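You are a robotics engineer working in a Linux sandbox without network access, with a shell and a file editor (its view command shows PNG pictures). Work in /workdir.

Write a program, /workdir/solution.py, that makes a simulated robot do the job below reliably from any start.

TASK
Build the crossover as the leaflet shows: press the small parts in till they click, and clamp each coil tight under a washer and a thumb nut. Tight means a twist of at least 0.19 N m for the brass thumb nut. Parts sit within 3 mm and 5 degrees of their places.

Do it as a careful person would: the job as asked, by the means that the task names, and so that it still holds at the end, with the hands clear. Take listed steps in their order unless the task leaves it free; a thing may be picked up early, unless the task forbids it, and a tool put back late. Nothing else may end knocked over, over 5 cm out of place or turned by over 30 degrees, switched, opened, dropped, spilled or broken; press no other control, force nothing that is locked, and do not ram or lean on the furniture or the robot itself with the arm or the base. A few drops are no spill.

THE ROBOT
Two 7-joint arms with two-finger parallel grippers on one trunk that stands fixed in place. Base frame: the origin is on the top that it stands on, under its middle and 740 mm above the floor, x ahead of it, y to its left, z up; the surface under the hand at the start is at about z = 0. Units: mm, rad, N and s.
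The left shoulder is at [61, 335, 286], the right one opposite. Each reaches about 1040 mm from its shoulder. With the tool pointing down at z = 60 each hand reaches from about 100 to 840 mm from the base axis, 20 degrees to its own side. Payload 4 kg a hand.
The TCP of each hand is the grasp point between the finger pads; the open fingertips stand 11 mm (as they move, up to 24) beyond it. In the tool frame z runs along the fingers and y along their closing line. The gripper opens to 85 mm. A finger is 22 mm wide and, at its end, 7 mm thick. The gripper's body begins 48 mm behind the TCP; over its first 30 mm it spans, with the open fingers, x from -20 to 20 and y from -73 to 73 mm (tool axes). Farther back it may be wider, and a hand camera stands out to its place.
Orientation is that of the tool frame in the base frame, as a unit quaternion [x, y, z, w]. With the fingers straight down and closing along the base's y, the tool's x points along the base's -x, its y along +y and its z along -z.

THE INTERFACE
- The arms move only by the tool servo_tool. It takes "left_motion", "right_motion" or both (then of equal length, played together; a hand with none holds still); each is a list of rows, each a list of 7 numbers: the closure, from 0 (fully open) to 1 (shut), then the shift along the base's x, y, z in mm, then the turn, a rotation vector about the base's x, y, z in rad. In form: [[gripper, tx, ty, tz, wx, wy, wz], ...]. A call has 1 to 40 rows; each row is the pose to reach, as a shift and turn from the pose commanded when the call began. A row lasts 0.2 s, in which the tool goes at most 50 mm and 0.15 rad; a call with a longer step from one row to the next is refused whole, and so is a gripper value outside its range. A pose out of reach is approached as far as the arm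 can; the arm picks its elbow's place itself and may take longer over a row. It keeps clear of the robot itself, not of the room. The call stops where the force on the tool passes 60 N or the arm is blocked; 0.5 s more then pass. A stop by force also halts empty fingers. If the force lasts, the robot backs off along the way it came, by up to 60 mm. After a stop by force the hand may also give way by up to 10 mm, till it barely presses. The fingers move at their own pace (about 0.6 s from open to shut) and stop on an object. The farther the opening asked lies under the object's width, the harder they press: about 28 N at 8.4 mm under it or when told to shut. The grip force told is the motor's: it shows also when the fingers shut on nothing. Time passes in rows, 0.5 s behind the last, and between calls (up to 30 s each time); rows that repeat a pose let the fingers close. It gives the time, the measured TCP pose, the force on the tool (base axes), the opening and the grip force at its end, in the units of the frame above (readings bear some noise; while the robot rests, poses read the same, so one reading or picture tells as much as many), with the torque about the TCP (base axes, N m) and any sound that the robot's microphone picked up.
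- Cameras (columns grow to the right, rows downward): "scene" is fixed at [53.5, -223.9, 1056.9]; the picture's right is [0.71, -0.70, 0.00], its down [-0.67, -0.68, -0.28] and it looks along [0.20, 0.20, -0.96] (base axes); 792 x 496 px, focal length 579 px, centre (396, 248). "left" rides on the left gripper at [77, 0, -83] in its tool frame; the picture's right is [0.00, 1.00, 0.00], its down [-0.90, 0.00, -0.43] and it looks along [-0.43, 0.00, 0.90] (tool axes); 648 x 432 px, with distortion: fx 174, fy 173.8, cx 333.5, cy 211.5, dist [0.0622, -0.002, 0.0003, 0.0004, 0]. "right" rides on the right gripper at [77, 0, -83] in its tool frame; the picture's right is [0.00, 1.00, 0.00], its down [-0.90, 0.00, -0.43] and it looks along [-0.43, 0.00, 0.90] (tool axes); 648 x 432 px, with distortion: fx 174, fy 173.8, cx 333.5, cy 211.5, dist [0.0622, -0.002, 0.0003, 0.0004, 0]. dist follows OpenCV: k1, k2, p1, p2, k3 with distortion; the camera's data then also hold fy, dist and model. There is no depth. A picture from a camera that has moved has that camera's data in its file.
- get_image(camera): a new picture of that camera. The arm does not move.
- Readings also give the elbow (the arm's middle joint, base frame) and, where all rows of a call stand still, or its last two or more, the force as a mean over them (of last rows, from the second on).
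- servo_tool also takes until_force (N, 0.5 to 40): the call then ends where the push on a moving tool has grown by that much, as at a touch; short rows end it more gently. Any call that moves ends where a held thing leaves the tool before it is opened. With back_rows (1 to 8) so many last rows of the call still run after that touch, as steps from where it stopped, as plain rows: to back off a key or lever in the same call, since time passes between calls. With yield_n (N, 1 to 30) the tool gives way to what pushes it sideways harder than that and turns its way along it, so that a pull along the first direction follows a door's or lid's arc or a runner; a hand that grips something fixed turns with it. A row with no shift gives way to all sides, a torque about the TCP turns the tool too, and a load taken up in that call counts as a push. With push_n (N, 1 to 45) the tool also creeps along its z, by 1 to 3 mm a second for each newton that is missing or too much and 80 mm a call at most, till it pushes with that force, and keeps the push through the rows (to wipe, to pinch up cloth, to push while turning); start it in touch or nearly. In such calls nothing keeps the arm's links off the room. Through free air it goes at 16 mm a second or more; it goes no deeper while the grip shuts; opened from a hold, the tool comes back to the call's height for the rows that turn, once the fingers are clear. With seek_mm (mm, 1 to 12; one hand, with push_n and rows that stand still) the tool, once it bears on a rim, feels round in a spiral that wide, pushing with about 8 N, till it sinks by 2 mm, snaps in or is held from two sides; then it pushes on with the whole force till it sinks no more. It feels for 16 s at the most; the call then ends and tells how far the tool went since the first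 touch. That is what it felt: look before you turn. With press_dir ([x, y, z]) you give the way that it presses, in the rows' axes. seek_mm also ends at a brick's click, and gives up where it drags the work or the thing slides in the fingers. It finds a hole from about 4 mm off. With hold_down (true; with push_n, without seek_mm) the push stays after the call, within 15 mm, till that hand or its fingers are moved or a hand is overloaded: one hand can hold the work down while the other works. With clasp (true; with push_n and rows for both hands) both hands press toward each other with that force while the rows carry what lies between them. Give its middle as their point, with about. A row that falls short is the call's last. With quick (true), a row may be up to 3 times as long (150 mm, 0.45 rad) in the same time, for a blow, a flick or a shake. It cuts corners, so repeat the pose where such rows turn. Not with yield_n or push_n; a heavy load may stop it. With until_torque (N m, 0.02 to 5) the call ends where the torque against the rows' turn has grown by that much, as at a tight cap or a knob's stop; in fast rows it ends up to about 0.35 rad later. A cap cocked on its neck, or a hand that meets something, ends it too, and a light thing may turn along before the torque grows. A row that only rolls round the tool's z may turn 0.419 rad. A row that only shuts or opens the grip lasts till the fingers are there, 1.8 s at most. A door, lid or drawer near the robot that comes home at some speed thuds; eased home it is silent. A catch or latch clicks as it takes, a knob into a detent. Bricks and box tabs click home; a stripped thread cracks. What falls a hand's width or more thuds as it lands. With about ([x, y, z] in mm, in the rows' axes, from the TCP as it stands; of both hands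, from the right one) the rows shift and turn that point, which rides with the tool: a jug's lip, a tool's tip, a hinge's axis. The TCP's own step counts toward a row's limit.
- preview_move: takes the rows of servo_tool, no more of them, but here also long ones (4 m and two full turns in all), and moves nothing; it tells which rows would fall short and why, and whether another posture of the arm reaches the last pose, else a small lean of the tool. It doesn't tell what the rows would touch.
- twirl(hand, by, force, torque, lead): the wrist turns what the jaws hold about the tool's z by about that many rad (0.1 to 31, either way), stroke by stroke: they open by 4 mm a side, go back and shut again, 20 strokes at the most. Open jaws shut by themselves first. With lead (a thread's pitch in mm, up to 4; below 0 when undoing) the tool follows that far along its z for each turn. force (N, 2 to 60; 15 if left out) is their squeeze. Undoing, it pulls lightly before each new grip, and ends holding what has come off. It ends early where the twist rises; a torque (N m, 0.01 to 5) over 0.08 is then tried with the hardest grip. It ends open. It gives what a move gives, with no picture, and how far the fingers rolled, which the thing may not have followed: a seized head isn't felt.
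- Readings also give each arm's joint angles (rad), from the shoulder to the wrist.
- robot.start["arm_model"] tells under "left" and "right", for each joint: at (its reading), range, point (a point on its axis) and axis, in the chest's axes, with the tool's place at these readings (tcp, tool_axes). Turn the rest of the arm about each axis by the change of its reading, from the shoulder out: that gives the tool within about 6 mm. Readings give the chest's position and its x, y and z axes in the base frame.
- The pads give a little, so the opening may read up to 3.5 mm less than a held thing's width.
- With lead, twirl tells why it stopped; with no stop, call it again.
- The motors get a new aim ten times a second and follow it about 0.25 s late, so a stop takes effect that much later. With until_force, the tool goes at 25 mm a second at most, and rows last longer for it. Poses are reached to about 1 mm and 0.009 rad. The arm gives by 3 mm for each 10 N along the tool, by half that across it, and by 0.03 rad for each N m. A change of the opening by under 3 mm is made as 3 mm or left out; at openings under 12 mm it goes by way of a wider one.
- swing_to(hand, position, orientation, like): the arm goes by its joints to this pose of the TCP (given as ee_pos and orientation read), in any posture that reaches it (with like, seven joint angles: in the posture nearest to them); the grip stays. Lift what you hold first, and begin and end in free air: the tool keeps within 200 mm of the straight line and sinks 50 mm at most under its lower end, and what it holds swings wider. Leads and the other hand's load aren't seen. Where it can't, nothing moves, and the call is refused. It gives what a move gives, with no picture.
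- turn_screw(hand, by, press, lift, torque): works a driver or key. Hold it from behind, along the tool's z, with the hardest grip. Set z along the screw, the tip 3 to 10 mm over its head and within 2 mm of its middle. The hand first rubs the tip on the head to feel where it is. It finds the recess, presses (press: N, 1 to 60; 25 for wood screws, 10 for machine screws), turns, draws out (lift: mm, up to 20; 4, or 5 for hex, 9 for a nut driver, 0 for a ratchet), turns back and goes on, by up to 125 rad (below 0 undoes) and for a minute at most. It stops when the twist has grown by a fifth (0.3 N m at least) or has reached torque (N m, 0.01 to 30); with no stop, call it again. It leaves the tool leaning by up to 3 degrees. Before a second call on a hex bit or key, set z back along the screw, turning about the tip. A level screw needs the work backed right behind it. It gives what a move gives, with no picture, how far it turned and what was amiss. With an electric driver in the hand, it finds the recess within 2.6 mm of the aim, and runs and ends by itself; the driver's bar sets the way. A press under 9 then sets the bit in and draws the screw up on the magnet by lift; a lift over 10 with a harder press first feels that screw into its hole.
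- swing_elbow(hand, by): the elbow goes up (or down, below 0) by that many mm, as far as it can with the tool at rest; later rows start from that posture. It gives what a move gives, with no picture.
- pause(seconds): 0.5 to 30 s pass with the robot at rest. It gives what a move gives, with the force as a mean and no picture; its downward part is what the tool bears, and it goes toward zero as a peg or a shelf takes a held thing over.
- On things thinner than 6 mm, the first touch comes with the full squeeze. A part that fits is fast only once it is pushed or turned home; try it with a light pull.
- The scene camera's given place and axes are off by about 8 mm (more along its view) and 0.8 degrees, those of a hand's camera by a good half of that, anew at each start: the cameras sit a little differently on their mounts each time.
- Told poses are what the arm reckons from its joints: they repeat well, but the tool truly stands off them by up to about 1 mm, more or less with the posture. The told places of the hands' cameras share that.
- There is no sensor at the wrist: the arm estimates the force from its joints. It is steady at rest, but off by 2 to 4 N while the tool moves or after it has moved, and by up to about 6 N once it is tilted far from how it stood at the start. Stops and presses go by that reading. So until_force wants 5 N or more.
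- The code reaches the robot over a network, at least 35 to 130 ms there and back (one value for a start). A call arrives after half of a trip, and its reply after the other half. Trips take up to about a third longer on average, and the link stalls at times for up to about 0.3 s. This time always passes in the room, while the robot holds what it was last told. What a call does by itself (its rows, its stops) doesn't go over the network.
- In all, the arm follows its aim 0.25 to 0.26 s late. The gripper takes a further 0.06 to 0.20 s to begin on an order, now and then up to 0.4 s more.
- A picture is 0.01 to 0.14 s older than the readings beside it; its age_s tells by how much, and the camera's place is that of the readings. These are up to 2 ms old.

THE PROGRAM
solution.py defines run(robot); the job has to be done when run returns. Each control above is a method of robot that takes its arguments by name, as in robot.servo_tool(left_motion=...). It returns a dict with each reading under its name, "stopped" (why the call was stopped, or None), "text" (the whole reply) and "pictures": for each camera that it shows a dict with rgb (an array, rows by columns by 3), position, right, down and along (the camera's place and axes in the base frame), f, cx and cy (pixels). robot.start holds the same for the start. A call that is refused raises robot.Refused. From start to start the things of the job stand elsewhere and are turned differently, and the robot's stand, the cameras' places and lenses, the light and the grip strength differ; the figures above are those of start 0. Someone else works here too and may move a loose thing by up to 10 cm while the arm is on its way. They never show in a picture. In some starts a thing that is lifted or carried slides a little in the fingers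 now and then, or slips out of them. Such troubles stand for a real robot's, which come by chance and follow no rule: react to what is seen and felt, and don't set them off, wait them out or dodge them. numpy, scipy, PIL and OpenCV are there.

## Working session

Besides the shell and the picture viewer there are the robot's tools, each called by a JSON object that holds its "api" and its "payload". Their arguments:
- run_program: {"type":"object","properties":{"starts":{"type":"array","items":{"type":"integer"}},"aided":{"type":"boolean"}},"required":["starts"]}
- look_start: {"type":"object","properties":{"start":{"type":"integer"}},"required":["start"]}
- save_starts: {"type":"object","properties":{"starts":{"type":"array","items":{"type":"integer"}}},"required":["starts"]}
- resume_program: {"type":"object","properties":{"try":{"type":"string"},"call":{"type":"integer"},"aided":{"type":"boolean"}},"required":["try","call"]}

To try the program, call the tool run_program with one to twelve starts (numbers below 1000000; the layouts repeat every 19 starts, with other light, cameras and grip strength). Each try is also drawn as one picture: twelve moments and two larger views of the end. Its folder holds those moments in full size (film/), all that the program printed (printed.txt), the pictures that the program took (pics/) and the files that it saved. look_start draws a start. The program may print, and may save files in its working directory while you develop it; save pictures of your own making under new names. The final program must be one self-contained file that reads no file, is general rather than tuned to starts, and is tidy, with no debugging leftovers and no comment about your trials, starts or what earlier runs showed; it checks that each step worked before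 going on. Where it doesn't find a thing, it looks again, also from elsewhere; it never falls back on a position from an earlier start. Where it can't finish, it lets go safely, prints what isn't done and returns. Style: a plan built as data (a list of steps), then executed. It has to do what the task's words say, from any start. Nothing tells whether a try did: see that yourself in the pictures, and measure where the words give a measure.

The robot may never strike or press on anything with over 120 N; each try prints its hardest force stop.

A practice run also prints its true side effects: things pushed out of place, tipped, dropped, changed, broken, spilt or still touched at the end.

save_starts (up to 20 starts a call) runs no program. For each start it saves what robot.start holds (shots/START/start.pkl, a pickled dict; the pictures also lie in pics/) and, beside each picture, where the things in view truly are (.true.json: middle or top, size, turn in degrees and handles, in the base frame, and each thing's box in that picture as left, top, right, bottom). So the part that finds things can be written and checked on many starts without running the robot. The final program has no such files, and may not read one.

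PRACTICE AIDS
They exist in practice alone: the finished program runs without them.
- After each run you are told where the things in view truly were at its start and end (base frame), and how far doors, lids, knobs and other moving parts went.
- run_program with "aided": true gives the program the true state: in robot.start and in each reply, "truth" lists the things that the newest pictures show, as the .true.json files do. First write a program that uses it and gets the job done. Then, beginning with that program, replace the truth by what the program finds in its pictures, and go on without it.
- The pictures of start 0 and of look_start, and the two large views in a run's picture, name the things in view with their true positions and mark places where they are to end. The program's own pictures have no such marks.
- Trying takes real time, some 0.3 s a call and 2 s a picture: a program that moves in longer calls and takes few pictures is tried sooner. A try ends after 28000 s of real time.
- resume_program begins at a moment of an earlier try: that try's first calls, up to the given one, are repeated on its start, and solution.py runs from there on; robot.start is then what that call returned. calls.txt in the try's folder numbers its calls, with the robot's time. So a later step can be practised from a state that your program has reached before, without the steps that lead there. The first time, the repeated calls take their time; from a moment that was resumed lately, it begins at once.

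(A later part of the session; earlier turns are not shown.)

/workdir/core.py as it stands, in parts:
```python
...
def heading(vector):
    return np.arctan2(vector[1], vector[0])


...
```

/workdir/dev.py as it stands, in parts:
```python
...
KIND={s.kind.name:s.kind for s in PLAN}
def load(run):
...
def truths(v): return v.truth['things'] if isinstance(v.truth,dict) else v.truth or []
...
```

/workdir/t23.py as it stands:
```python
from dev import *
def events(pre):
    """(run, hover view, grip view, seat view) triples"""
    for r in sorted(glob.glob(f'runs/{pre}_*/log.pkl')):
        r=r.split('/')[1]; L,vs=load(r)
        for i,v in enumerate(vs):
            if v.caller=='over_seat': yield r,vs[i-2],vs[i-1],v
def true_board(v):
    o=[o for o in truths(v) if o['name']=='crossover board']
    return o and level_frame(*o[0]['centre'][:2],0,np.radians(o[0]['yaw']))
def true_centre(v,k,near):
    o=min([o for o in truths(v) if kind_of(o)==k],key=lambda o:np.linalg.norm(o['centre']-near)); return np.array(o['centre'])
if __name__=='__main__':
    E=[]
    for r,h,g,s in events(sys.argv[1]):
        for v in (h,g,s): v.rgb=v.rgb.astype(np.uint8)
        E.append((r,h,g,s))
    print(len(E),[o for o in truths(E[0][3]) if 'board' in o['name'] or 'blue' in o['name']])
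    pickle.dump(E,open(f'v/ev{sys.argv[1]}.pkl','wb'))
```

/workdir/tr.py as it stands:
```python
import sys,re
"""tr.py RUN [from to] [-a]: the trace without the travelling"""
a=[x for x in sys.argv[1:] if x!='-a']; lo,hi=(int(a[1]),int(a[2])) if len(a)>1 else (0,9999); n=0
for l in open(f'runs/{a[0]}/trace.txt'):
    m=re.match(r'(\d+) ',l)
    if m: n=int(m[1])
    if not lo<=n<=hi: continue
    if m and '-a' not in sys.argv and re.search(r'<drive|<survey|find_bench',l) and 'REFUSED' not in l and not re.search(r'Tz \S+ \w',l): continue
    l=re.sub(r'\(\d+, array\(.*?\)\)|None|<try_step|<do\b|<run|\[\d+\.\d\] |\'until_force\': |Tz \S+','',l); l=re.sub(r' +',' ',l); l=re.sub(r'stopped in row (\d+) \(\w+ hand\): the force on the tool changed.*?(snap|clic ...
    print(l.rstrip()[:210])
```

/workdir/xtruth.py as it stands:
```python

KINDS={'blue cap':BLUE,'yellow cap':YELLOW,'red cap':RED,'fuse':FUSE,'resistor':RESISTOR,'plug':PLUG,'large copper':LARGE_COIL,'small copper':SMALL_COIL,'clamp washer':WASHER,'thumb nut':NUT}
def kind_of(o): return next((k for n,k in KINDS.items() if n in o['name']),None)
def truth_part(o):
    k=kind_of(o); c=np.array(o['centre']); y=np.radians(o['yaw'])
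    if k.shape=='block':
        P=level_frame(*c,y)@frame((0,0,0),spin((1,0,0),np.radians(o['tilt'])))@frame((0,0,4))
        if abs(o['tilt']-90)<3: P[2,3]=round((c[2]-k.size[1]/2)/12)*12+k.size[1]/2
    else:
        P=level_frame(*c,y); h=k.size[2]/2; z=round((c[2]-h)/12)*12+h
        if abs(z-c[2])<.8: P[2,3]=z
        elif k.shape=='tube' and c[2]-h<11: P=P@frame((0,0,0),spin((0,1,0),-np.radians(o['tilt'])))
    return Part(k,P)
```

View /workdir/v/a.png

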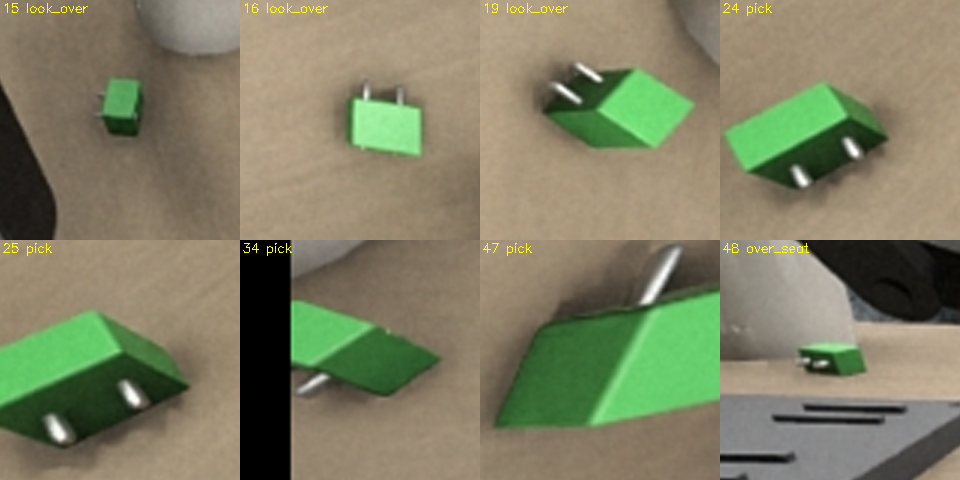

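```bash
cd /workdir; n=$(grep -m1 '^-- 2 ' runs/024_start20/trace.txt | awk '{print $NF}'); python3 tr.py 024_start20 $n $((n+48)) | grep -v -E 'go<rise|go<pick' | cut -c1-170;  echo; n=$(grep -m1 '^-- 2 ' runs/024_start28/trace.txt | awk '{print $NF}'); python3 tr.py 024_start28 $n $((n+70)) | grep -E 'clip_in|CARR|GRIP|BOARD|TROUB' | cut -c1-170
```

```text
 UPDATE 1 1.8s []
115 240.5 l feel_to<pick {10} -> [ 302.9 -360.6 28.2 -0.92 0.3 -0. ] j7 2.7 w 40.7 F [-0.9, 0.5, -0.2]
116 242.1 l set_opening<grips<pick -> [ 303.1 -361.5 28.3 -0.92 0.3 -0. ] j7 2.7 w 26.0 F [0.7, 0.1, -1.2]
 GRIPPED red capacitor [-0.5 0.2 -0. ] [-0. -0. 30.] true[-0.5 -0. 0.3] tilt 26
TROUBLE swing_to was refused: it found no way there; nothing moved
121 swing_to REFUSED swing_to was refused: it found no way there; nothing moved
128 263.5 l feel_to<lay_down {8} -> [ 223.7 -339.9 28.2 -3.11 0.3 -0.01] j7 -1.2 w 25.5 F [0.2, 0.5, 1.4]
129 264.7 l set_opening<let_go<lay_down -> [ 223.7 -339.8 28. -3.12 0.3 -0.01] j7 -1.2 w 34.3 F [0.0, 0.3, -0.1]
 pick left at [ 220. -340. 13.] yaw/tilt [-3.14 0. ] w 26 rank 5.0 rest
 UPDATE 1 1.4s []
136 275.8 l feel_to<pick {10} -> [ 219.4 -340.1 32.1 -3.12 0. -0. ] j7 -1.4 w 40.5 F [0.4, 0.7, 0.7]
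137 277.0 l set_opening<grips<pick -> [ 219.4 -340.2 32.5 -3.12 0. -0. ] j7 -1.4 w 25.5 F [0.7, 1.1, 0.9]
 GRIPPED red capacitor [1.2 0.4 0.2] [ 0. -0. 5.] true[-1.8 -0.5 -0.2] tilt 28
 BOARD [ 0. -0.1 -0.3] [ 1. -3. 1.]
 CARRIED red capacitor [ 0. -0. -2.] [ -0. 210. -0.] true[-2.4 0.1 1.7] tilt 29
144 290.5 l go<over_seat<clip_in -> [448.7 16.9 65.3 1.57 0.21 -0. ] j7 0.7 w 25.5 F [0.7, 1.3, -1.2]
145 292.5 l feel_to<lower<clip_in {10} -> [448.5 16.5 58.7 1.57 0.21 -0. ] j7 0.7 w 25.5 F [0.4, 1.1, -0.1] TOUCH
146 294.0 l feel_to<lower<clip_in {10} -> [448.4 16.7 58.7 1.57 0.21 -0. ] j7 0.7 w 25.5 F [1.0, 0.9, -0.7] TOUCH
147 295.7 l go<clip_in -> [447.8 16.6 63.3 1.58 0.21 -0. ] j7 0.7 w 25.5 F [0.2, 0.2, -0.8]
148 297.5 l go<clip_in -> [450. 15.8 65.2 1.57 0.22 -0. ] j7 0.7 w 25.5 F [0.2, -0.7, -0.8]
149 298.4 l go<clip_in -> [449.1 15.6 64. 1.57 0.21 -0. ] j7 0.7 w 25.5 F [-0.6, 0.2, -1.3]
150 300.5 l feel_to<lower<clip_in {10} -> [448.2 15.2 58.2 1.57 0.22 -0. ] j7 0.7 w 25.5 F [0.5, -0.1, 0.0] TOUCH
151 302.1 l feel_to<lower<clip_in {10} -> [448.2 15.2 58.2 1.58 0.22 -0. ] j7 0.7 w 25.5 F [0.4, 0.2, -0.1] TOUCH
152 303.1 l go<clip_in -> [449.2 19.7 64.6 1.57 0.21 -0. ] j7 0.7 w 25.5 F [0.4, 0.6, -0.1]
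153 305.2 l feel_to<lower<clip_in {10} -> [448.7 18.4 58.6 1.57 0.22 -0. ] j7 0.7 w 25.5 F [-2.4, -0.8, -0.7] TOUCH
154 306.8 l feel_to<lower<clip_in {10} -> [448.6 18.5 58.7 1.57 0.22 -0. ] j7 0.7 w 25.5 F [-1.3, -0.2, -0.5] TOUCH
TROUBLE the red capacitor doesn't lie down in its clip

 GRIPPED red capacitor [0.9 0.3 0.2] [ 0. -0. -4.] true[-1.6 -0.4 -0.2] tilt 9
 BOARD [ 0.1 -0.1 0.4] [ 3. -0. -1.]
 CARRIED red capacitor [-0. -0. -2.2] [ -0. 180. 0.] true[-2.2 0. 2.1] tilt 9
122 262.1 r go<over_seat<clip_in -> [398.3 72.9 64.8 -1.58 0.18 0. ] j7 0.6 w 25.7 F [0.6, -1.1, -1.7]
123 263.9 r feel_to<lower<clip_in {10} -> [397.8 73.2 58.6 -1.58 0.18 0. ] j7 0.6 w 25.7 F [-2.0, 1.6, 1.7] TOUCH
124 265.6 r feel_to<lower<clip_in {10} -> [397.8 73.3 58.6 -1.58 0.18 0. ] j7 0.6 w 25.7 F [-1.7, 1.3, 1.6] TOUCH
125 266.7 r go<clip_in -> [396.8 70.7 64.5 -1.58 0.17 -0.01] j7 0.6 w 25.7 F [1.1, 1.5, 0.0]
126 268.7 r feel_to<lower<clip_in {10} -> [397.5 71.4 58.9 -1.58 0.17 -0.01] j7 0.6 w 25.7 F [0.8, 1.0, 0.8] TOUCH
127 270.3 r feel_to<lower<clip_in {10} -> [397.5 71.5 58.9 -1.58 0.17 -0.01] j7 0.6 w 25.7 F [1.6, 0.8, 1.0] TOUCH
128 271.2 r go<clip_in -> [397.6 74. 64. -1.58 0.17 0. ] j7 0.6 w 25.7 F [0.2, 0.1, -0.9]
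129 273.2 r feel_to<lower<clip_in {10} -> [397.7 74.7 58.5 -1.58 0.17 0.01] j7 0.6 w 25.7 F [0.2, 0.7, 0.7] TOUCH
130 274.8 r feel_to<lower<clip_in {10} -> [397.8 74.8 58.3 -1.58 0.18 0. ] j7 0.6 w 25.7 F [-0.3, 0.8, 1.6] TOUCH
TROUBLE the red capacitor doesn't lie down in its clip
 GRIPPED red capacitor [1. 0.3 0.2] [ 0. -0. 1.] true[-1.3 0.4 -0.2] tilt 9
 BOARD [-0. -0.5 0.1] [ 3. 1. -1.]
 CARRIED red capacitor [ 0. -0. -0.9] [ 0. 167. 0.] true[-1.7 0.2 0.6] tilt 9
152 313.8 r go<over_seat<clip_in -> [397.7 72.2 66.2 -1.58 0.17 -0. ] j7 0.6 w 26.0 F [-0.6, -0.5, 0.1]
153 316.1 r feel_to<lower<clip_in {10} -> [397.6 73.2 59.8 -1.57 0.16 -0. ] j7 0.6 w 26.0 F [0.0, 0.1, 0.6] TOUCH
154 317.7 r feel_to<lower<clip_in {10} -> [397.5 72.7 59.8 -1.58 0.16 0. ] j7 0.6 w 26.0 F [-0.1, -1.2, -0.2] TOUCH
155 318.6 r go<clip_in -> [398.3 70.6 66.3 -1.57 0.18 -0. ] j7 0.6 w 26.0 F [-0.6, 0.0, -3.0]
156 320.5 r feel_to<lower<clip_in {10} -> [397.7 71. 59.8 -1.57 0.18 -0. ] j7 0.6 w 26.0 F [0.1, 0.9, 1.3] TOUCH
157 322.1 r feel_to<lower<clip_in {10} -> [397.7 71. 59.8 -1.57 0.17 0. ] j7 0.6 w 25.7 F [-0.4, 1.0, 0.3] TOUCH
158 323.1 r go<clip_in -> [397.7 74.3 65.7 -1.58 0.17 -0.01] j7 0.6 w 25.7 F [0.1, 0.9, -0.6]
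159 325.2 r feel_to<lower<clip_in {10} -> [397.9 74.2 53.8 -1.57 0.16 -0. ] j7 0.6 w 25.7 F [-1.9, -0.4, 8.4]
160 326.9 r set_opening<let_go<press_home<clip_in -> [397.9 74.2 53.6 -1.57 0.16 -0.01] j7 0.6 w 34.9 F [-1.3, 0.9, 0.6]
161 328.5 r go<rise<press_home<clip_in -> [397.4 73.9 93.8 -1.58 0.16 -0.01] j7 0.6 w 34.9 F [-0.1, -0.6, -0.8]
162 329.7 r go<press_home<clip_in -> [397.8 71.8 89.5 -1.57 -0. -0. ] j7 0.7 w 0.0 F [-0.1, 0.3, -0.6]
163 330.7 r go<press_home<clip_in -> [397.9 71. 76.2 -1.57 0. -0. ] j7 0.7 w 0.0 F [-0.8, -0.6, 0.2]
164 335.1 r feel_to<press_home<clip_in {24} -> [398.4 70.8 65.2 -1.57 0. -0. ] j7 0.7 w 0.0 F [0.7, -1.4, 0.4] TOUCH snap {'stopped in row 17 (right hand)': "the force on
 BOARD [-0.1 -0.7 0. ] [ 1. -0. -1.]
```

```bash
cd /workdir; python3 t25.py tube 2>&1 | cut -c1-200 | head -70
```

```text
19 74 blue cap [-0.4 -0.7  0.8] 0.09 t-0.00 10:4.4 P24* SEATED b
19 117 yellow c [ 1.2 -0.  -0.1] 0.00 t0.00 10:3.3 P24* SEATED y
19 143 red capa [ 0.7 -0.  -0.9] 0.16 t-0.00 10:12.4 10:12.4 10:12.5 10:12.6 10:5.8 P24* SEATED r
19 314 fuse     [0.6 0.3 0.1] 0.00 t0.00 10:4.2 P24* SEATED f
20 73 blue cap [ 0.1  0.2 -0. ] 0.15 t0.00 10:5.0 P24* SEATED b
20 96 yellow c [ 0.4 -0.2 -0.3] 0.00 t-0.00 10:2.9 P24* SEATED y
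20 143 red capa [ 2.1 -0.3 -3. ] 0.21 t0.01 10:12.4 10:12.4 10:11.9 10:11.9 10:12.3 10:12.4 TROUBLE  in its clip
20 175 red capa [ 0.2 -0.2 -3.1] 0.22 t0.00 10:13.0 10:13.0 10:11.1 10:10.0 10:17.4 10:17.1 TROUBLE  in its clip
21 73 blue cap [-0.5  0.4  0.5] 0.11 t0.00 10:5.8 P24* SEATED b
21 96 yellow c [-0.3  0.7  0.9] 0.00 t-0.00 10:2.7 P24* SEATED y
21 135 red capa [-0.   0.2  2.1] 0.00 t0.00 10:6.2 P24* SEATED r
21 245 fuse     [ 0.8 -0.6 -0.1] 0.00 t-0.00 10:4.6 P24* SEATED f
22 75 blue cap [ 0.  -0.3  0.3] 0.00 t0.00 10:4.8 P24* SEATED b
22 101 yellow c [ 0.7 -0.8  0. ] 0.00 t-0.00 10:3.8 P24* SEATED y
22 139 red capa [ 0.6  0.1 -0.2] 0.00 t-0.00 10:6.0 P24* SEATED r
22 268 fuse     [ 0.5  0.5 -0.2] 0.00 t0.00 10:4.1 P24* SEATED f
24 76 blue cap [0.2 0.1 0.7] 0.09 t-0.00 10:4.3 P24* SEATED b
24 99 yellow c [0.4 0.  0.3] 0.00 t-0.01 10:3.5 P24* SEATED y
24 121 red capa [ 0.3 -0.8  1.5] 0.02 t-0.00 10:6.7 P24* SEATED r
24 210 fuse     [ 0.1 -0.1  1. ] 0.00 t0.00 10:3.9 P24* SEATED f
26 74 blue cap [-1.   0.1  1. ] 0.15 t0.00 10:3.7 P24* SEATED b
26 97 yellow c [0.1 0.2 1.1] 0.00 t0.00 10:3.3 P24* SEATED y
26 119 red capa [-0.7  0.3  1.2] 0.00 t-0.00 10:6.2 P24* SEATED r
26 246 fuse     [-0.8 -0.4  1.3] 0.00 t0.00 10:3.7 P24* SEATED f
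28 76 blue cap [ 0.8 -0.5 -0.7] 0.00 t-0.00 10:6.1 P24* SEATED b
28 99 yellow c [ 1.5 -0.  -0.8] 0.00 t-0.01 10:3.8 P24* SEATED y
28 121 red capa [ 1.6  0.  -2.7] 0.18 t-0.00 10:12.8 10:12.8 10:13.1 10:13.1 10:12.7 10:12.5 TROUBLE  in its clip
28 151 red capa [ 1.5 -0.1 -1.4] 0.17 t0.00 10:12.6 10:12.6 10:12.6 10:12.6 10:6.6 P24* SEATED r
28 358 fuse     [ 1.2  0.1 -1.1] 0.00 t-0.01 10:5.0 P24* SEATED f
29 88 blue cap [-1.1 -0.1  1.8] 0.00 t-0.00 10:8.4 10:8.5 10:8.3 10:8.2 10:4.8 P24* SEATED b
29 119 yellow c [0.9 0.3 0.8] 0.00 t-0.00 10:3.6 P24* SEATED y
29 141 red capa [ 0.7 -0.5 -0.3] 0.13 t0.00 10:13.5 10:13.5 10:13.7 10:13.6 10:6.1 P24* SEATED r
29 268 fuse     [ 0.2 -0.2  0.2] 0.00 t-0.00 10:4.4 P24* SEATED f
30 72 blue cap [-0.2  0.6  1. ] 0.13 t0.00 10:4.1 P24* SEATED b
30 95 yellow c [ 1.3 -0.3  0.2] 0.00 t-0.00 10:3.3 P24* SEATED y
30 121 red capa [ 0.1 -0.1  1. ] 0.01 t0.00 10:6.9 P24* SEATED r
```

```bash
cd /workdir; grep -n -B7 -A4 'fell short' runs/024_start26/trace.txt | cut -c1-260; grep -c REFUSED runs/024_start*/trace.txt; grep -h -A3 'REFUSED' runs/024_start2[0269]/trace.txt | cut -c1-200 | head -30
```

```text
161-165 377.1 [1.8] l go<swing<drive<carry (3, array([  1.  ,   8.72, -43.93,  -9.94,  -0.02,  -0.05,  -0.38]))  -> [ 161.8  -128.5   150.2     0.48    0.02   -0.1 ] j7 1.1 w 12.9 F [0.7, -1.4, -0.1] Tz 0.07   
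162-166 378.5 [2.2] l go<swing<drive<carry (3, array([  1.  ,   6.63, -43.36, -11.17,  -0.02,  -0.07,  -0.38]))  -> [ 169.1  -172.6   139.3     0.09    0.08   -0.13] j7 1.4 w 12.9 F [0.9, 0.0, -1.7] Tz -0.09   
163-167 380.1 [2.4] l go<swing<drive<carry (4, array([  1.  ,   4.53, -42.52, -12.33,  -0.01,  -0.08,  -0.37]))  -> [ 173.1  -214.8   127.2    -0.29    0.16   -0.13] j7 1.7 w 12.9 F [-0.4, -0.1, -1.4] Tz -0.04   
164-168 381.7 [2.5] l go<swing<drive<carry (4, array([  1.  ,   2.42, -41.42, -13.42,   0.  ,  -0.09,  -0.37]))  -> [ 175.3  -256.2   114.6    -0.67    0.24   -0.09] j7 2.0 w 12.9 F [-1.8, -0.9, -3.4] Tz 0.14   
165-169 383.1 [2.2] l go<swing<drive<carry (3, array([  1.  ,   1.29, -39.69, -13.61,   0.01,  -0.11,  -0.37]))  -> [ 176.3  -290.7   101.9    -1.      0.29   -0.01] j7 2.2 w 12.9 F [-0.2, -0.6, -0.8] Tz -0.14   {'left hand out of reach, approached as far as t
166-170 384.0 [1.5] l go<swing<drive<carry (1, array([ 1.  ,  0.64, -5.07, -1.43, -0.  , -0.01, -0.05]))  -> [ 176.6  -291.9   101.5    -1.01    0.3    -0.01] j7 2.2 w 12.9 F [0.4, -0.1, -0.6] Tz -0.14   {'left hand out of reach, approached as far as the arm c
167-171 385.0 [1.6] l go<swing<drive<carry (1, array([ 1.  ,  0.34, -3.87, -1.03,  0.  , -0.01, -0.04]))  -> [ 176.6  -291.7   101.6    -1.01    0.3    -0.01] j7 2.2 w 12.9 F [0.3, -0.3, -0.5] Tz -0.14   {'left hand out of reach, approached as far as the arm c
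168:TROUBLE the left hand fell short
169-172 386.0 [1.5] l go<rise<recover<do (1, array([1., 0., 0., 0., 0., 0., 0.]))  -> [ 176.6  -291.7   101.5    -1.01    0.3    -0.01] j7 2.2 w 12.9 F [0.5, -0.3, -0.5] Tz -0.14   
170-173 391.9 [7.9] l swing<drive<carry<lay_down<recover None  -> [192.   -26.   169.3    1.36   0.01   0.  ] j7 0.6 w 12.9 F [0.0, -1.9, -1.4] Tz -0.14   
171-174 397.7 [8.0] l swing<drive<carry<lay_down<recover None  -> [ 184.4  -260.1   100.8     3.14    0.3     0.  ] j7 -1.1 w 12.9 F [0.1, -1.5, -1.4] Tz -0.19   
172-175 399.0 [1.9] l go<drive<carry<lay_down (2, array([  1.,   0.,   0., -36.,   0.,   0.,   0.]))  -> [ 183.5  -259.6    63.9    -3.14    0.3    -0.  ] j7 -1.1 w 12.9 F [1.2, -1.7, -0.7] Tz -0.2   
runs/024_start19/trace.txt:2
runs/024_start20/trace.txt:1
runs/024_start21/trace.txt:0
runs/024_start22/trace.txt:0
runs/024_start23/trace.txt:0
runs/024_start24/trace.txt:2
runs/024_start25/trace.txt:0
runs/024_start26/trace.txt:1
runs/024_start27/trace.txt:0
runs/024_start28/trace.txt:0
runs/024_start29/trace.txt:0
runs/024_start30/trace.txt:2
121 swing_to REFUSED swing_to was refused: it found no way there; nothing moved
122 253.7 [2.2] l go<swing<drive<carry (3, array([ 1.  , -6.34,  1.46, -3.1 ,  0.04,  0.07,  0.33]))  -> [ 266.5  -350.5    68.7     1.52   -0.08    0.08] j7 0.4 w 26.0 F [0.3, 0.3, -1.2] Tz 0.06   
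123 255.2 [2.2] l go<swing<drive<carry (3, array([ 1.  , -8.01,  1.76, -2.25,  0.05,  0.07,  0.33]))  -> [ 259.4  -348.4    66.2     1.86   -0.02    0.14] j7 0.1 w 26.0 F [-0.4, 0.2, 0.1] Tz -0.11   
124 256.6 [2.1] l go<swing<drive<carry (3, array([ 1.  , -8.44,  1.81, -1.6 ,  0.07,  0.06,  0.33]))  -> [ 250.5  -346.2    64.      2.19    0.06    0.17] j7 -0.2 w 25.5 F [1.3, 0.0, -0.3] Tz -0.03   
--
163 swing_to REFUSED swing_to was refused: it found no way there; nothing moved
164 375.7 [2.2] l go<swing<drive<carry (3, array([  1.  ,   9.84, -44.17,  -8.21,  -0.03,  -0.04,  -0.38]))  -> [153.6  -85.4  160.9    0.85  -0.01  -0.05] j7 0.9 w 12.9 F [0.2, -1.6, -1.4] Tz -0.07  
165 377.1 [1.8] l go<swing<drive<carry (3, array([  1.  ,   8.72, -43.93,  -9.94,  -0.02,  -0.05,  -0.38]))  -> [ 161.8  -128.5   150.2     0.48    0.02   -0.1 ] j7 1.1 w 12.9 F [0.7, -1.4, -0.1] Tz 0
166 378.5 [2.2] l go<swing<drive<carry (3, array([  1.  ,   6.63, -43.36, -11.17,  -0.02,  -0.07,  -0.38]))  -> [ 169.1  -172.6   139.3     0.09    0.08   -0.13] j7 1.4 w 12.9 F [0.9, 0.0, -1.7] Tz -0
```

```bash
cd /workdir; python3 t25.py block 2>&1 | cut -c1-170 | head -50; cat t15.py p15.sh
```

```text
19 176 resistor [ 0.6 -0.1  0.4] 0.00 t0.65 10:6.3 20:2.6 P24* SEATED r
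19 218 resistor [-0.6 -1.   1.6] -0.32 t0.65 10:5.3 20:5.2 P24 P36 P10 TROUBLE n't click in
19 290 resistor [-0.5  0.1 -1.3] 0.03 t0.65 10:7.0 10:6.4 20:1.5(-0.2,0.5)* SEATED r
19 357 terminal [ 1.5  1.7 -1. ] 0.00 t0.65 10:9.6 10:9.5 SEEK:7.2(-2.2,0.2) 10:8.4 10:8.7 TROUBLE d its way in
19 390 terminal [ 2.4  1.  -1.2] 0.18 t0.65 10:9.2 10:9.1 SEEK:6.7(-5.9,-0.1) 10:8.4 10:8.6 TROUBLE d its way in
19 428 terminal [ 2.6  1.2 -2.8] 0.14 t0.65 10:10.1 10:10.2 SEEK:3.2(6.1,-1.9) 10:3.1 20:2.9 P24 P36 P10 TROUBLE n't click in
21 161 resistor [ 0.2 -0.3 -0.3] 0.00 t0.65 10:7.5 10:7.7 SEEK:3.5(-0.5,-0.5) 10:2.8 20:0.8 P24* SEATED r
21 211 resistor [1.7 0.1 0.6] -0.02 t0.65 10:5.2 20:-0.2(-1.5,0.6)* SEATED r
21 274 terminal [-0.5 -0.5  1.2] 0.00 t0.65 10:6.6 10:6.5 SEEK:3.7(-0.4,-0.1) 10:-0.5(0.4,-0.3)* SEATED t
21 321 terminal [ 0.2 -0.6 -0. ] 0.17 t0.64 10:8.0 10:8.0 SEEK:7.3(-1.8,-0.3) 10:5.1 20:4.8 P24* SEATED t
22 179 resistor [0.9 0.1 0.7] 0.00 t0.65 10:6.7 10:4.7 20:0.7(-0.5,0.7)* SEATED r
22 222 resistor [ 0.1 -0.1  0.3] 0.00 t0.65 10:3.9 20:1.6 P24* SEATED r
22 318 terminal [-0.   0.5  1.1] 0.00 t0.65 10:4.2 20:-1.2(-0.5,-0.2)* SEATED t
24 146 resistor [ 0.7 -0.1  0.4] 0.00 t0.65 10:6.7 10:6.7 SEEK:3.4(-2.5,-1.3) 10:2.6 20:0.7 P24* SEATED r
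24 188 resistor [0.1 0.1 0.1] 0.00 t0.65 10:6.1 20:-0.1(0.0,-0.2)* SEATED r
24 260 terminal [-0.7 -0.4 -0. ] 0.00 t0.65 10:6.4 10:6.0 20:-0.7(0.4,-0.1)* SEATED t
24 304 terminal [ 0.8 -0.8 -0.4] 0.29 t0.53 10:7.2 10:7.4 SEEK:1.7(7.0,0.1) 10:2.0 20:2.0 P24 P36 P10 TROUBLE n't click in
26 144 resistor [-0.3 -0.1  0.6] 0.00 t0.65 10:6.7 20:1.0(0.1,0.1)* SEATED r
26 215 resistor [-0.7 -0.   1.2] -0.12 t0.65 10:7.0 10:7.0 SEEK:2.8(2.6,0.2) 10:2.8 20:1.2 P24* SEATED r
26 292 terminal [ 0.4 -0.2  0.1] 0.15 t0.65 10:8.9 10:5.8 20:5.0 P24* SEATED t
26 339 terminal [0.  0.3 0.5] 0.00 t0.65 10:5.9 20:-0.9(0.0,0.5)* SEATED t
28 227 resistor [ 0.4  0.1 -0.7] 0.08 t0.65 10:8.5 10:8.1 SEEK:4.6(-2.4,0.2) 10:5.4 20:5.8 P24* SEATED r
28 274 resistor [ 1.  -0.7  0.7] -0.10 t0.65 10:5.8 10:5.3 20:5.3 P24 P36 P10 TROUBLE n't click in
28 332 resistor [-0.9 -0.6  0.6] -0.09 t0.65 10:6.3 10:6.1 SEEK:6.3(2.5,-0.3) 10:5.8 20:-0.7(1.8,0.3)* SEATED r
28 399 terminal [ 1.3  0.3 -0.3] 0.10 t0.65 10:8.8 10:8.7 SEEK:6.7(-2.7,-0.8) 10:8.0 10:7.7 TROUBLE d its way in
28 429 terminal [-3.4 -3.7  1.4] 0.00 t0.65 10:6.4 10:6.3 SEEK:1.8(2.2,3.6) 10:2.7 20:2.6 P24 P36 P10 TROUBLE n't click in
29 189 resistor [0.6 0.7 0.5] 0.00 t0.66 10:6.8 10:6.6 SEEK:3.6(-0.9,-1.3) 10:4.1 20:1.4 P24* SEATED r
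29 240 resistor [-0.9  0.4  1.2] 0.00 t0.65 10:6.8 20:1.5 P24* SEATED r
29 295 terminal [-1.4 -0.4  1.1] 0.00 t0.65 10:6.0 20:-1.3(0.5,-0.2)* SEATED t
29 332 terminal [-0.6 -0.6 -0.5] 0.15 t0.64 10:8.4 10:7.6 SEEK:5.7(-0.5,0.0) 10:5.4 20:5.5 P24* SEATED t
30 159 resistor [ 1.2  0.4 -2.9] -0.40 t0.65 10:11.3 10:11.5 SEEK:8.6(4.9,0.1) 10:9.0 10:9.4 TROUBLE d its way in
from dev import *
import time
def err(s,p):
    d=inverse(p.place)@s.place; k=p.kind
    a=np.degrees(np.arccos(np.clip(abs(d[0,0]),0,1))) if k.shape=='tube' else np.degrees(np.arccos(np.clip(abs(d[2,2]),0,1))) if k.shape=='disc' else min(np.degrees(np.linalg.norm(turn_between((d@y)[:3,:3],np.eye(3)))) for y in symmetries(k))
    return s.place[:3,3]-p.middle,a
S=[]; _s=core.sight_at
def spy(*a):
    s=_s(*a)
    if s: S.append(s)
    return s
core.sight_at=spy
def report(r,w,T,t):
    good=[];bad=[]; used=set(); H=Obstacles(w.furniture())
    for q in w.parts:
        sc=max([s.score for s in S if s.place is q.place],default=9)
        p=min(T,key=lambda p:np.linalg.norm(p.middle-q.middle)); d,a=err(q,p)
        if p.kind==q.kind and np.linalg.norm(d)<15:
            used.add(id(p)); rv=max([(s.score,s.kind.name,s.place[2,:3]) for s in S if np.linalg.norm(s.place[:3,3]-p.middle)<15 and (s.kind!=q.kind or err(s,p)[1]>25)],default=(0,''),key=lambda t:t[0])
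            good.append((sc,np.linalg.norm(d),a,sc-rv[0]))
            if np.linalg.norm(d)>3 or a>5 or sc<.5 or sc-rv[0]<.06: bad.append(f'   {q.kind.name} {sc:.2f} rival {rv[0]:.2f} {rv[1:]} d {d} a {a:.0f} at {p.middle}')
        else: bad.append(f'   FALSE {q.kind.name} {sc:.2f} at B{apply(inverse(w.board),q.middle).round()} near {p.kind.name} {np.linalg.norm(d):.0f}')
    bad+=[f'   MISSED {p.kind.name} {p.middle}' for p in T if id(p) not in used and p.middle[2]<70]
    gh=[s for s in S if not overlaps(Part(s.kind,s.place),w.parts) and H.clearance(np.r_[s.place[:3,3],0][None])>2]
    gh=sorted(gh,key=lambda s:-s.score)[:2]
    g=np.array(good); print(r,len(w.parts),len(S),f'{time.time()-t:.1f}s min {g[:,0].min():.2f} med {np.median(g,axis=0)} ghosts',*[f'{s.kind.name[:6]} {s.score:.2f} {apply(inverse(w.board),s.place[:3,3]).round()}' for s in gh]); print('\n'.join(bad)) if bad else 0
if __name__=='__main__':
  for r in [RUNS[int(a)] for a in sys.argv[1:]] or RUNS:
    L,vs=load(r); w=world_of(L); t=time.time(); sv=[v for v in vs if v.caller=='look_over']; S.clear()
    w.leaflet=find_leaflet(World(w.board),[v for v in vs if v.caller in('find_bench','calibrate_hand')]); w.leaflet_half=LEAFLET_HALF+6; t=time.time()
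    update_parts(w,sv); report(r,w,true_parts(sv),t)
(python3 t15.py 0 1 2 3 4 5 6 7 8 > v/c1.txt & python3 t15.py 9 10 11 12 13 14 15 16 > v/c2.txt; wait; cat v/c1.txt v/c2.txt)
```

```bash
cd /workdir; cat > t28.py <<'EOF'
import pickle,glob,sys,numpy as np
for f in sorted(glob.glob(f'runs/{sys.argv[1]}_*/log.pkl')):
    L=pickle.load(open(f,'rb')); known={}; out=[]; last_pick=None
    for v in L['views']:
        T=v['truth']; T=T['things'] if isinstance(T,dict) else T or []
        for o in T:
            c=np.array(o['centre']); ks=known.setdefault(o['name'],[])
            if not any(np.linalg.norm(c-k)<6 for k in ks):
                step=v.get('step')
                if ks and c[2]<20 and v['part'] is None: out.append(f"   view {v['index']} step {step} {v['caller']}: {o['name']} {c} (before {[k.tolist() for k in ks if k[2]<30]})")
                ks.append(c)
    print(f); print('\n'.join(o for o in out if 'step None' in o or 'board' in o or 'leaflet' in o)[:1500])
EOF
python3 t28.py 024 | cut -c1-190 | grep -v -E "washer|nut|resistor|plug|leaflet" | head -50; grep -h UPDATE runs/024*/trace.txt | grep -E "new|\?" | cut -c1-150 | sort | uniq -c | head -40
```

```text
runs/024_start19/log.pkl
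runs/024_start20/log.pkl
runs/024_start21/log.pkl
runs/024_start22/log.pkl
runs/024_start24/log.pkl
runs/024_start26/log.pkl
runs/024_start28/log.pkl
runs/024_start29/log.pkl
runs/024_start30/log.pkl
      1     UPDATE 1 0.9s ['terminal plug new[ 127. -241.   14.]'] 
      1     UPDATE 1 1.4s ['resistor new[ 179. -261.    6.]'] 
      1     UPDATE 1 1.6s ['?fuse'] 
      1     UPDATE 1 1.8s ['terminal plug new[ 325. -104.   24.]'] 
      1     UPDATE 1 2.1s ['?resistor'] 
      1     UPDATE 1 2.2s ['resistor new[ 318. -311.    6.]'] 
      1     UPDATE 1 2.4s ['?thumb nut'] 
      1     UPDATE 1 2.4s ['resistor new[ 220. -150.   14.]'] 
      1     UPDATE 1 2.6s ['?large coil'] 
      1     UPDATE 2 3.0s ['?resistor'] 
      1     UPDATE 2 3.0s ['fuse new[131.  15.   6.]'] 
      1     UPDATE 2 4.3s ['large coil new[210. 120.  13.]'] 
      1     UPDATE 2 5.1s ['terminal plug new[230. 158.  11.]'] 
      1     UPDATE 2 5.8s ['terminal plug new[323.  90.  21.]'] 
      1     UPDATE 2 6.5s ['resistor new[357. -62.  20.]'] 
      1     UPDATE 2 7.1s ['?terminal plug'] 
      1     UPDATE 2 7.5s ['?thumb nut'] 
      1     UPDATE 2 7.5s ['resistor new[312. -11.  18.]'] 
      1     UPDATE 2 8.0s ['?thumb nut'] 
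      1     UPDATE 5 10.1s ['terminal plug new[ 335. -121.   16.]'] 
      1     UPDATE 5 5.7s ['thumb nut new[398. 187.  24.]'] 
      1     UPDATE 5 7.1s ['resistor new[ 523. -233.    6.]'] 
```

```bash
cd /workdir; for f in runs/024_start*/trace.txt; do echo $f $(grep -n -E "UPDATE.*(new|\?)" $f | sed -E 's/ +/ /g; s/UPDATE//; s/[0-9.]+s //' | tr '\n' ' ' | cut -c1-420); done; grep -B3 -A6 -m1 "resistor new\[ 179" runs/024*/trace.txt | cut -c1-150 | grep -v swing
```

```text
runs/024_start19/trace.txt 242: 2 ['resistor new[357. -62. 20.]'] 477: 2 ['terminal plug new[323. 90. 21.]']
runs/024_start20/trace.txt
runs/024_start21/trace.txt 227: 1 ['?fuse'] 232: 2 ['fuse new[131. 15. 6.]'] 495: 2 ['?thumb nut'] 515: 5 ['thumb nut new[398. 187. 24.]'] 590: 1 ['?thumb nut'] 621: 2 ['?thumb nut']
runs/024_start22/trace.txt 212: 1 ['terminal plug new[ 127. -241. 14.]']
runs/024_start23/trace.txt
runs/024_start24/trace.txt 343: 2 ['?terminal plug'] 400: 5 ['terminal plug new[ 335. -121. 16.]'] 408: 1 ['terminal plug new[ 325. -104. 24.]']
runs/024_start25/trace.txt
runs/024_start26/trace.txt 181: 1 ['resistor new[ 179. -261. 6.]'] 368: 1 ['?large coil'] 373: 2 ['large coil new[210. 120. 13.]']
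runs/024_start27/trace.txt
runs/024_start28/trace.txt 47: 1 ['resistor new[ 318. -311. 6.]'] 100: 1 ['resistor new[ 220. -150. 14.]'] 133: 1 ['?resistor'] 164: 2 ['?resistor'] 182: 5 ['resistor new[ 523. -233. 6.]'] 292: 2 ['resistor new[312. -11. 18.]'] 467: 2 ['terminal plug new[230. 158. 11.]']
runs/024_start29/trace.txt
runs/024_start30/trace.txt
runs/024_start26/trace.txt-180 407.4 [1.2] l set_opening<drive<pick (1, array([0.68, 0.  , 0.  , 0.  , 0.  , 0.  , 0.  ]))  -> [ 183.8  -259.7    97.5
runs/024_start26/trace.txt-182 410.3 [1.2] l go<drive<pick (2, array([  0.68,   0.  ,   0.  , -33.57,   0.  ,   0.  ,   0.  ]))  -> [ 179.4  -260.3   
runs/024_start26/trace.txt:    UPDATE 1 1.4s ['resistor new[ 179. -261.    6.]'] 
runs/024_start26/trace.txt-   pick left at [ 179. -261.    6.] yaw/tilt [-3.13  0.  ] w 13 rank 5.0 rest [ 179. -260.]
runs/024_start26/trace.txt-184 413.8 [2.4] l go<drive<pick (2, array([ 0.68,  0.13, -0.53, 33.66,  0.  ,  0.  , -0.  ]))  -> [ 179.5  -259.6    95.5  
runs/024_start26/trace.txt-185 414.7 [0.8] l set_opening<drive<pick (1, array([0.68, 0.  , 0.  , 0.  , 0.  , 0.  , 0.  ]))  -> [ 179.5  -259.8    95.4
runs/024_start26/trace.txt-187 417.0 [1.3] l go<drive<pick (2, array([  0.68,   0.  ,   0.  , -33.57,   0.  ,   0.  ,   0.  ]))  -> [ 179.5  -261.2   
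runs/024_start26/trace.txt-    UPDATE 1 1.6s [] 
```

```bash
cd /workdir; cat > t27.py <<'EOF'
from dev import *
run,name=sys.argv[1],sys.argv[2]
L,vs=load(run); last=None
for v in vs:
    ps=sorted((p[:3,3].round(0).tolist(),round(float(np.degrees(heading(p[:3,0])))),p[2,:3].round(1).tolist(),f) for n,p,f in (v.parts or []) if n==name)
    ts=[(o['centre'],o['yaw'],o['tilt']) for o in truths(v) if kind_of(o)==KIND[name]]
    key=[(np.round(np.array(p[0])/6).tolist(),round(p[1]/20)) for p in ps]
    if key!=last: print(v.index,v.call,v.caller,v.hand,'\n   known',ps,'\n   true ',ts)
    last=key
EOF
python3 t27.py 024_start28 resistor | head -40;  python3 t27.py 024_start26 resistor | head -30
```

```text
1 4 find_bench left 
   known [] 
   true  [([321.0, -311.0, 7.0], -66.0, 90), ([521.0, -237.0, 7.0], 126.0, 90)]
24 67 pick right 
   known [([317.0, -311.0, 6.0], -67, [-0.0, 1.0, 0.0], None), ([523.0, -233.0, 6.0], 126, [0.0, 1.0, 0.0], None)] 
   true  [([321.0, -311.0, 7.0], -66.0, 90), ([521.0, -237.0, 7.0], 126.0, 90)]
33 116 pick right 
   known [([220.0, -150.0, 14.0], 68, [-0.3, 0.0, -0.9], None), ([318.0, -311.0, 6.0], -65, [-0.0, 1.0, 0.0], None)] 
   true  [([521.0, -237.0, 7.0], 126.0, 90)]
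41 176 look_over left 
   known [([317.0, -311.0, 6.0], -66, [-0.0, 1.0, 0.0], None)] 
   true  [([321.0, -311.0, 7.0], -66.0, 90), ([521.0, -237.0, 7.0], 126.0, 90)]
50 200 pick right 
   known [([318.0, -311.0, 6.0], -66, [-0.0, 1.0, 0.0], None), ([523.0, -233.0, 6.0], 126, [0.0, 1.0, 0.0], None)] 
   true  [([321.0, -311.0, 7.0], -66.0, 90), ([521.0, -237.0, 7.0], 126.0, 90)]
51 204 pick right 
   known [([321.0, -311.0, 6.0], -64, [-0.0, 1.0, 0.0], None), ([524.0, -234.0, 6.0], 125, [0.0, 1.0, 0.0], None)] 
   true  [([321.0, -311.0, 7.0], -66.0, 90), ([520.0, -237.0, 7.0], 125.0, 90)]
52 217 pick right 
   known [([170.0, -89.0, 6.0], 90, [0.0, 1.0, 0.0], None), ([321.0, -311.0, 6.0], -64, [-0.0, 1.0, 0.0], None)] 
   true  [([166.0, -88.0, 7.0], 92.0, 90)]
53 221 pick right 
   known [([169.0, -88.0, 6.0], 93, [-0.0, 1.0, 0.0], None), ([321.0, -311.0, 6.0], -64, [-0.0, 1.0, 0.0], None)] 
   true  [([166.0, -88.0, 7.0], 92.0, 90)]
55 242 try_step right 
   known [([319.0, 151.0, 27.0], -90, [0.0, 0.0, 1.0], 'R1'), ([321.0, -311.0, 6.0], -64, [-0.0, 1.0, 0.0], None)] 
   true  [([319.0, 150.0, 24.0], 90.0, 0)]
57 251 pick right 
   known [([318.0, -311.0, 6.0], -66, [-0.0, 1.0, 0.0], None), ([319.0, 151.0, 27.0], -90, [0.0, 0.0, 1.0], 'R1')] 
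   true  [([322.0, -311.0, 7.0], -66.0, 90), ([319.0, 150.0, 24.0], 90.0, 0)]
58 265 pick right 
   known [([170.0, -89.0, 6.0], 90, [0.0, 1.0, 0.0], None), ([319.0, 151.0, 27.0], -90, [0.0, 0.0, 1.0], 'R1')] 
   true  [([166.0, -89.0, 7.0], 91.0, 90), ([319.0, 150.0, 24.0], 90.0, 0)]
59 269 pick right 
   known [([169.0, -88.0, 6.0], 91, [0.0, 1.0, 0.0], None), ([319.0, 151.0, 27.0], -90, [0.0, 0.0, 1.0], 'R1')] 
   true  [([166.0, -88.0, 7.0], 91.0, 90), ([319.0, 150.0, 24.0], 90.0, 0)]
61 296 look_over right 
   known [([319.0, 151.0, 27.0], -90, [0.0, 0.0, 1.0], 'R1'), ([327.0, -12.0, 33.0], -90, [-0.0, -0.0, 1.0], None)] 
   true  [([318.0, -12.0, 21.0], -89.0, 106), ([319.0, 150.0, 24.0], 90.0, 0)]
63 305 pick left 
1 4 find_bench left 
   known [] 
   true  [([173.0, -313.0, 7.0], 20.0, 90), ([76.0, -130.0, 7.0], 88.0, 90)]
25 65 pick right 
   known [([80.0, -130.0, 6.0], 87, [0.0, 1.0, 0.0], None), ([173.0, -317.0, 6.0], 20, [0.0, 1.0, 0.0], None)] 
   true  [([173.0, -313.0, 7.0], 20.0, 90), ([76.0, -130.0, 7.0], 88.0, 90)]
40 150 try_step left 
   known [([173.0, -317.0, 6.0], 20, [0.0, 1.0, 0.0], None), ([369.0, 100.0, 28.0], -90, [0.0, 0.0, 1.0], 'R1')] 
   true  [([173.0, -313.0, 7.0], 20.0, 90), ([369.0, 100.0, 25.0], -90.0, 0)]
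43 183 pick left 
   known [([179.0, -260.0, 6.0], 0, [0.0, 1.0, 0.0], None), ([369.0, 100.0, 28.0], -90, [0.0, 0.0, 1.0], 'R1')] 
   true  [([181.0, -256.0, 7.0], 0.0, 90), ([369.0, 100.0, 25.0], -90.0, 0)]
44 188 pick left 
   known [([179.0, -261.0, 6.0], 1, [0.0, 1.0, 0.0], None), ([369.0, 100.0, 28.0], -90, [0.0, 0.0, 1.0], 'R1')] 
   true  [([181.0, -256.0, 7.0], 0.0, 90), ([369.0, 100.0, 25.0], -90.0, 0)]
46 206 pick left 
   known [([179.0, -260.0, 6.0], 90, [0.0, 1.0, 0.0], None), ([369.0, 100.0, 28.0], -90, [0.0, 0.0, 1.0], 'R1')] 
   true  [([176.0, -260.0, 7.0], 90.0, 90), ([369.0, 100.0, 25.0], -90.0, 0)]
49 229 try_step left 
   known [([369.0, 100.0, 28.0], -90, [0.0, 0.0, 1.0], 'R1'), ([377.0, -62.0, 28.0], -90, [0.0, 0.0, 1.0], 'R2')] 
   true  [([378.0, -62.0, 24.0], -90.0, 0), ([369.0, 100.0, 25.0], -90.0, 0)]
```

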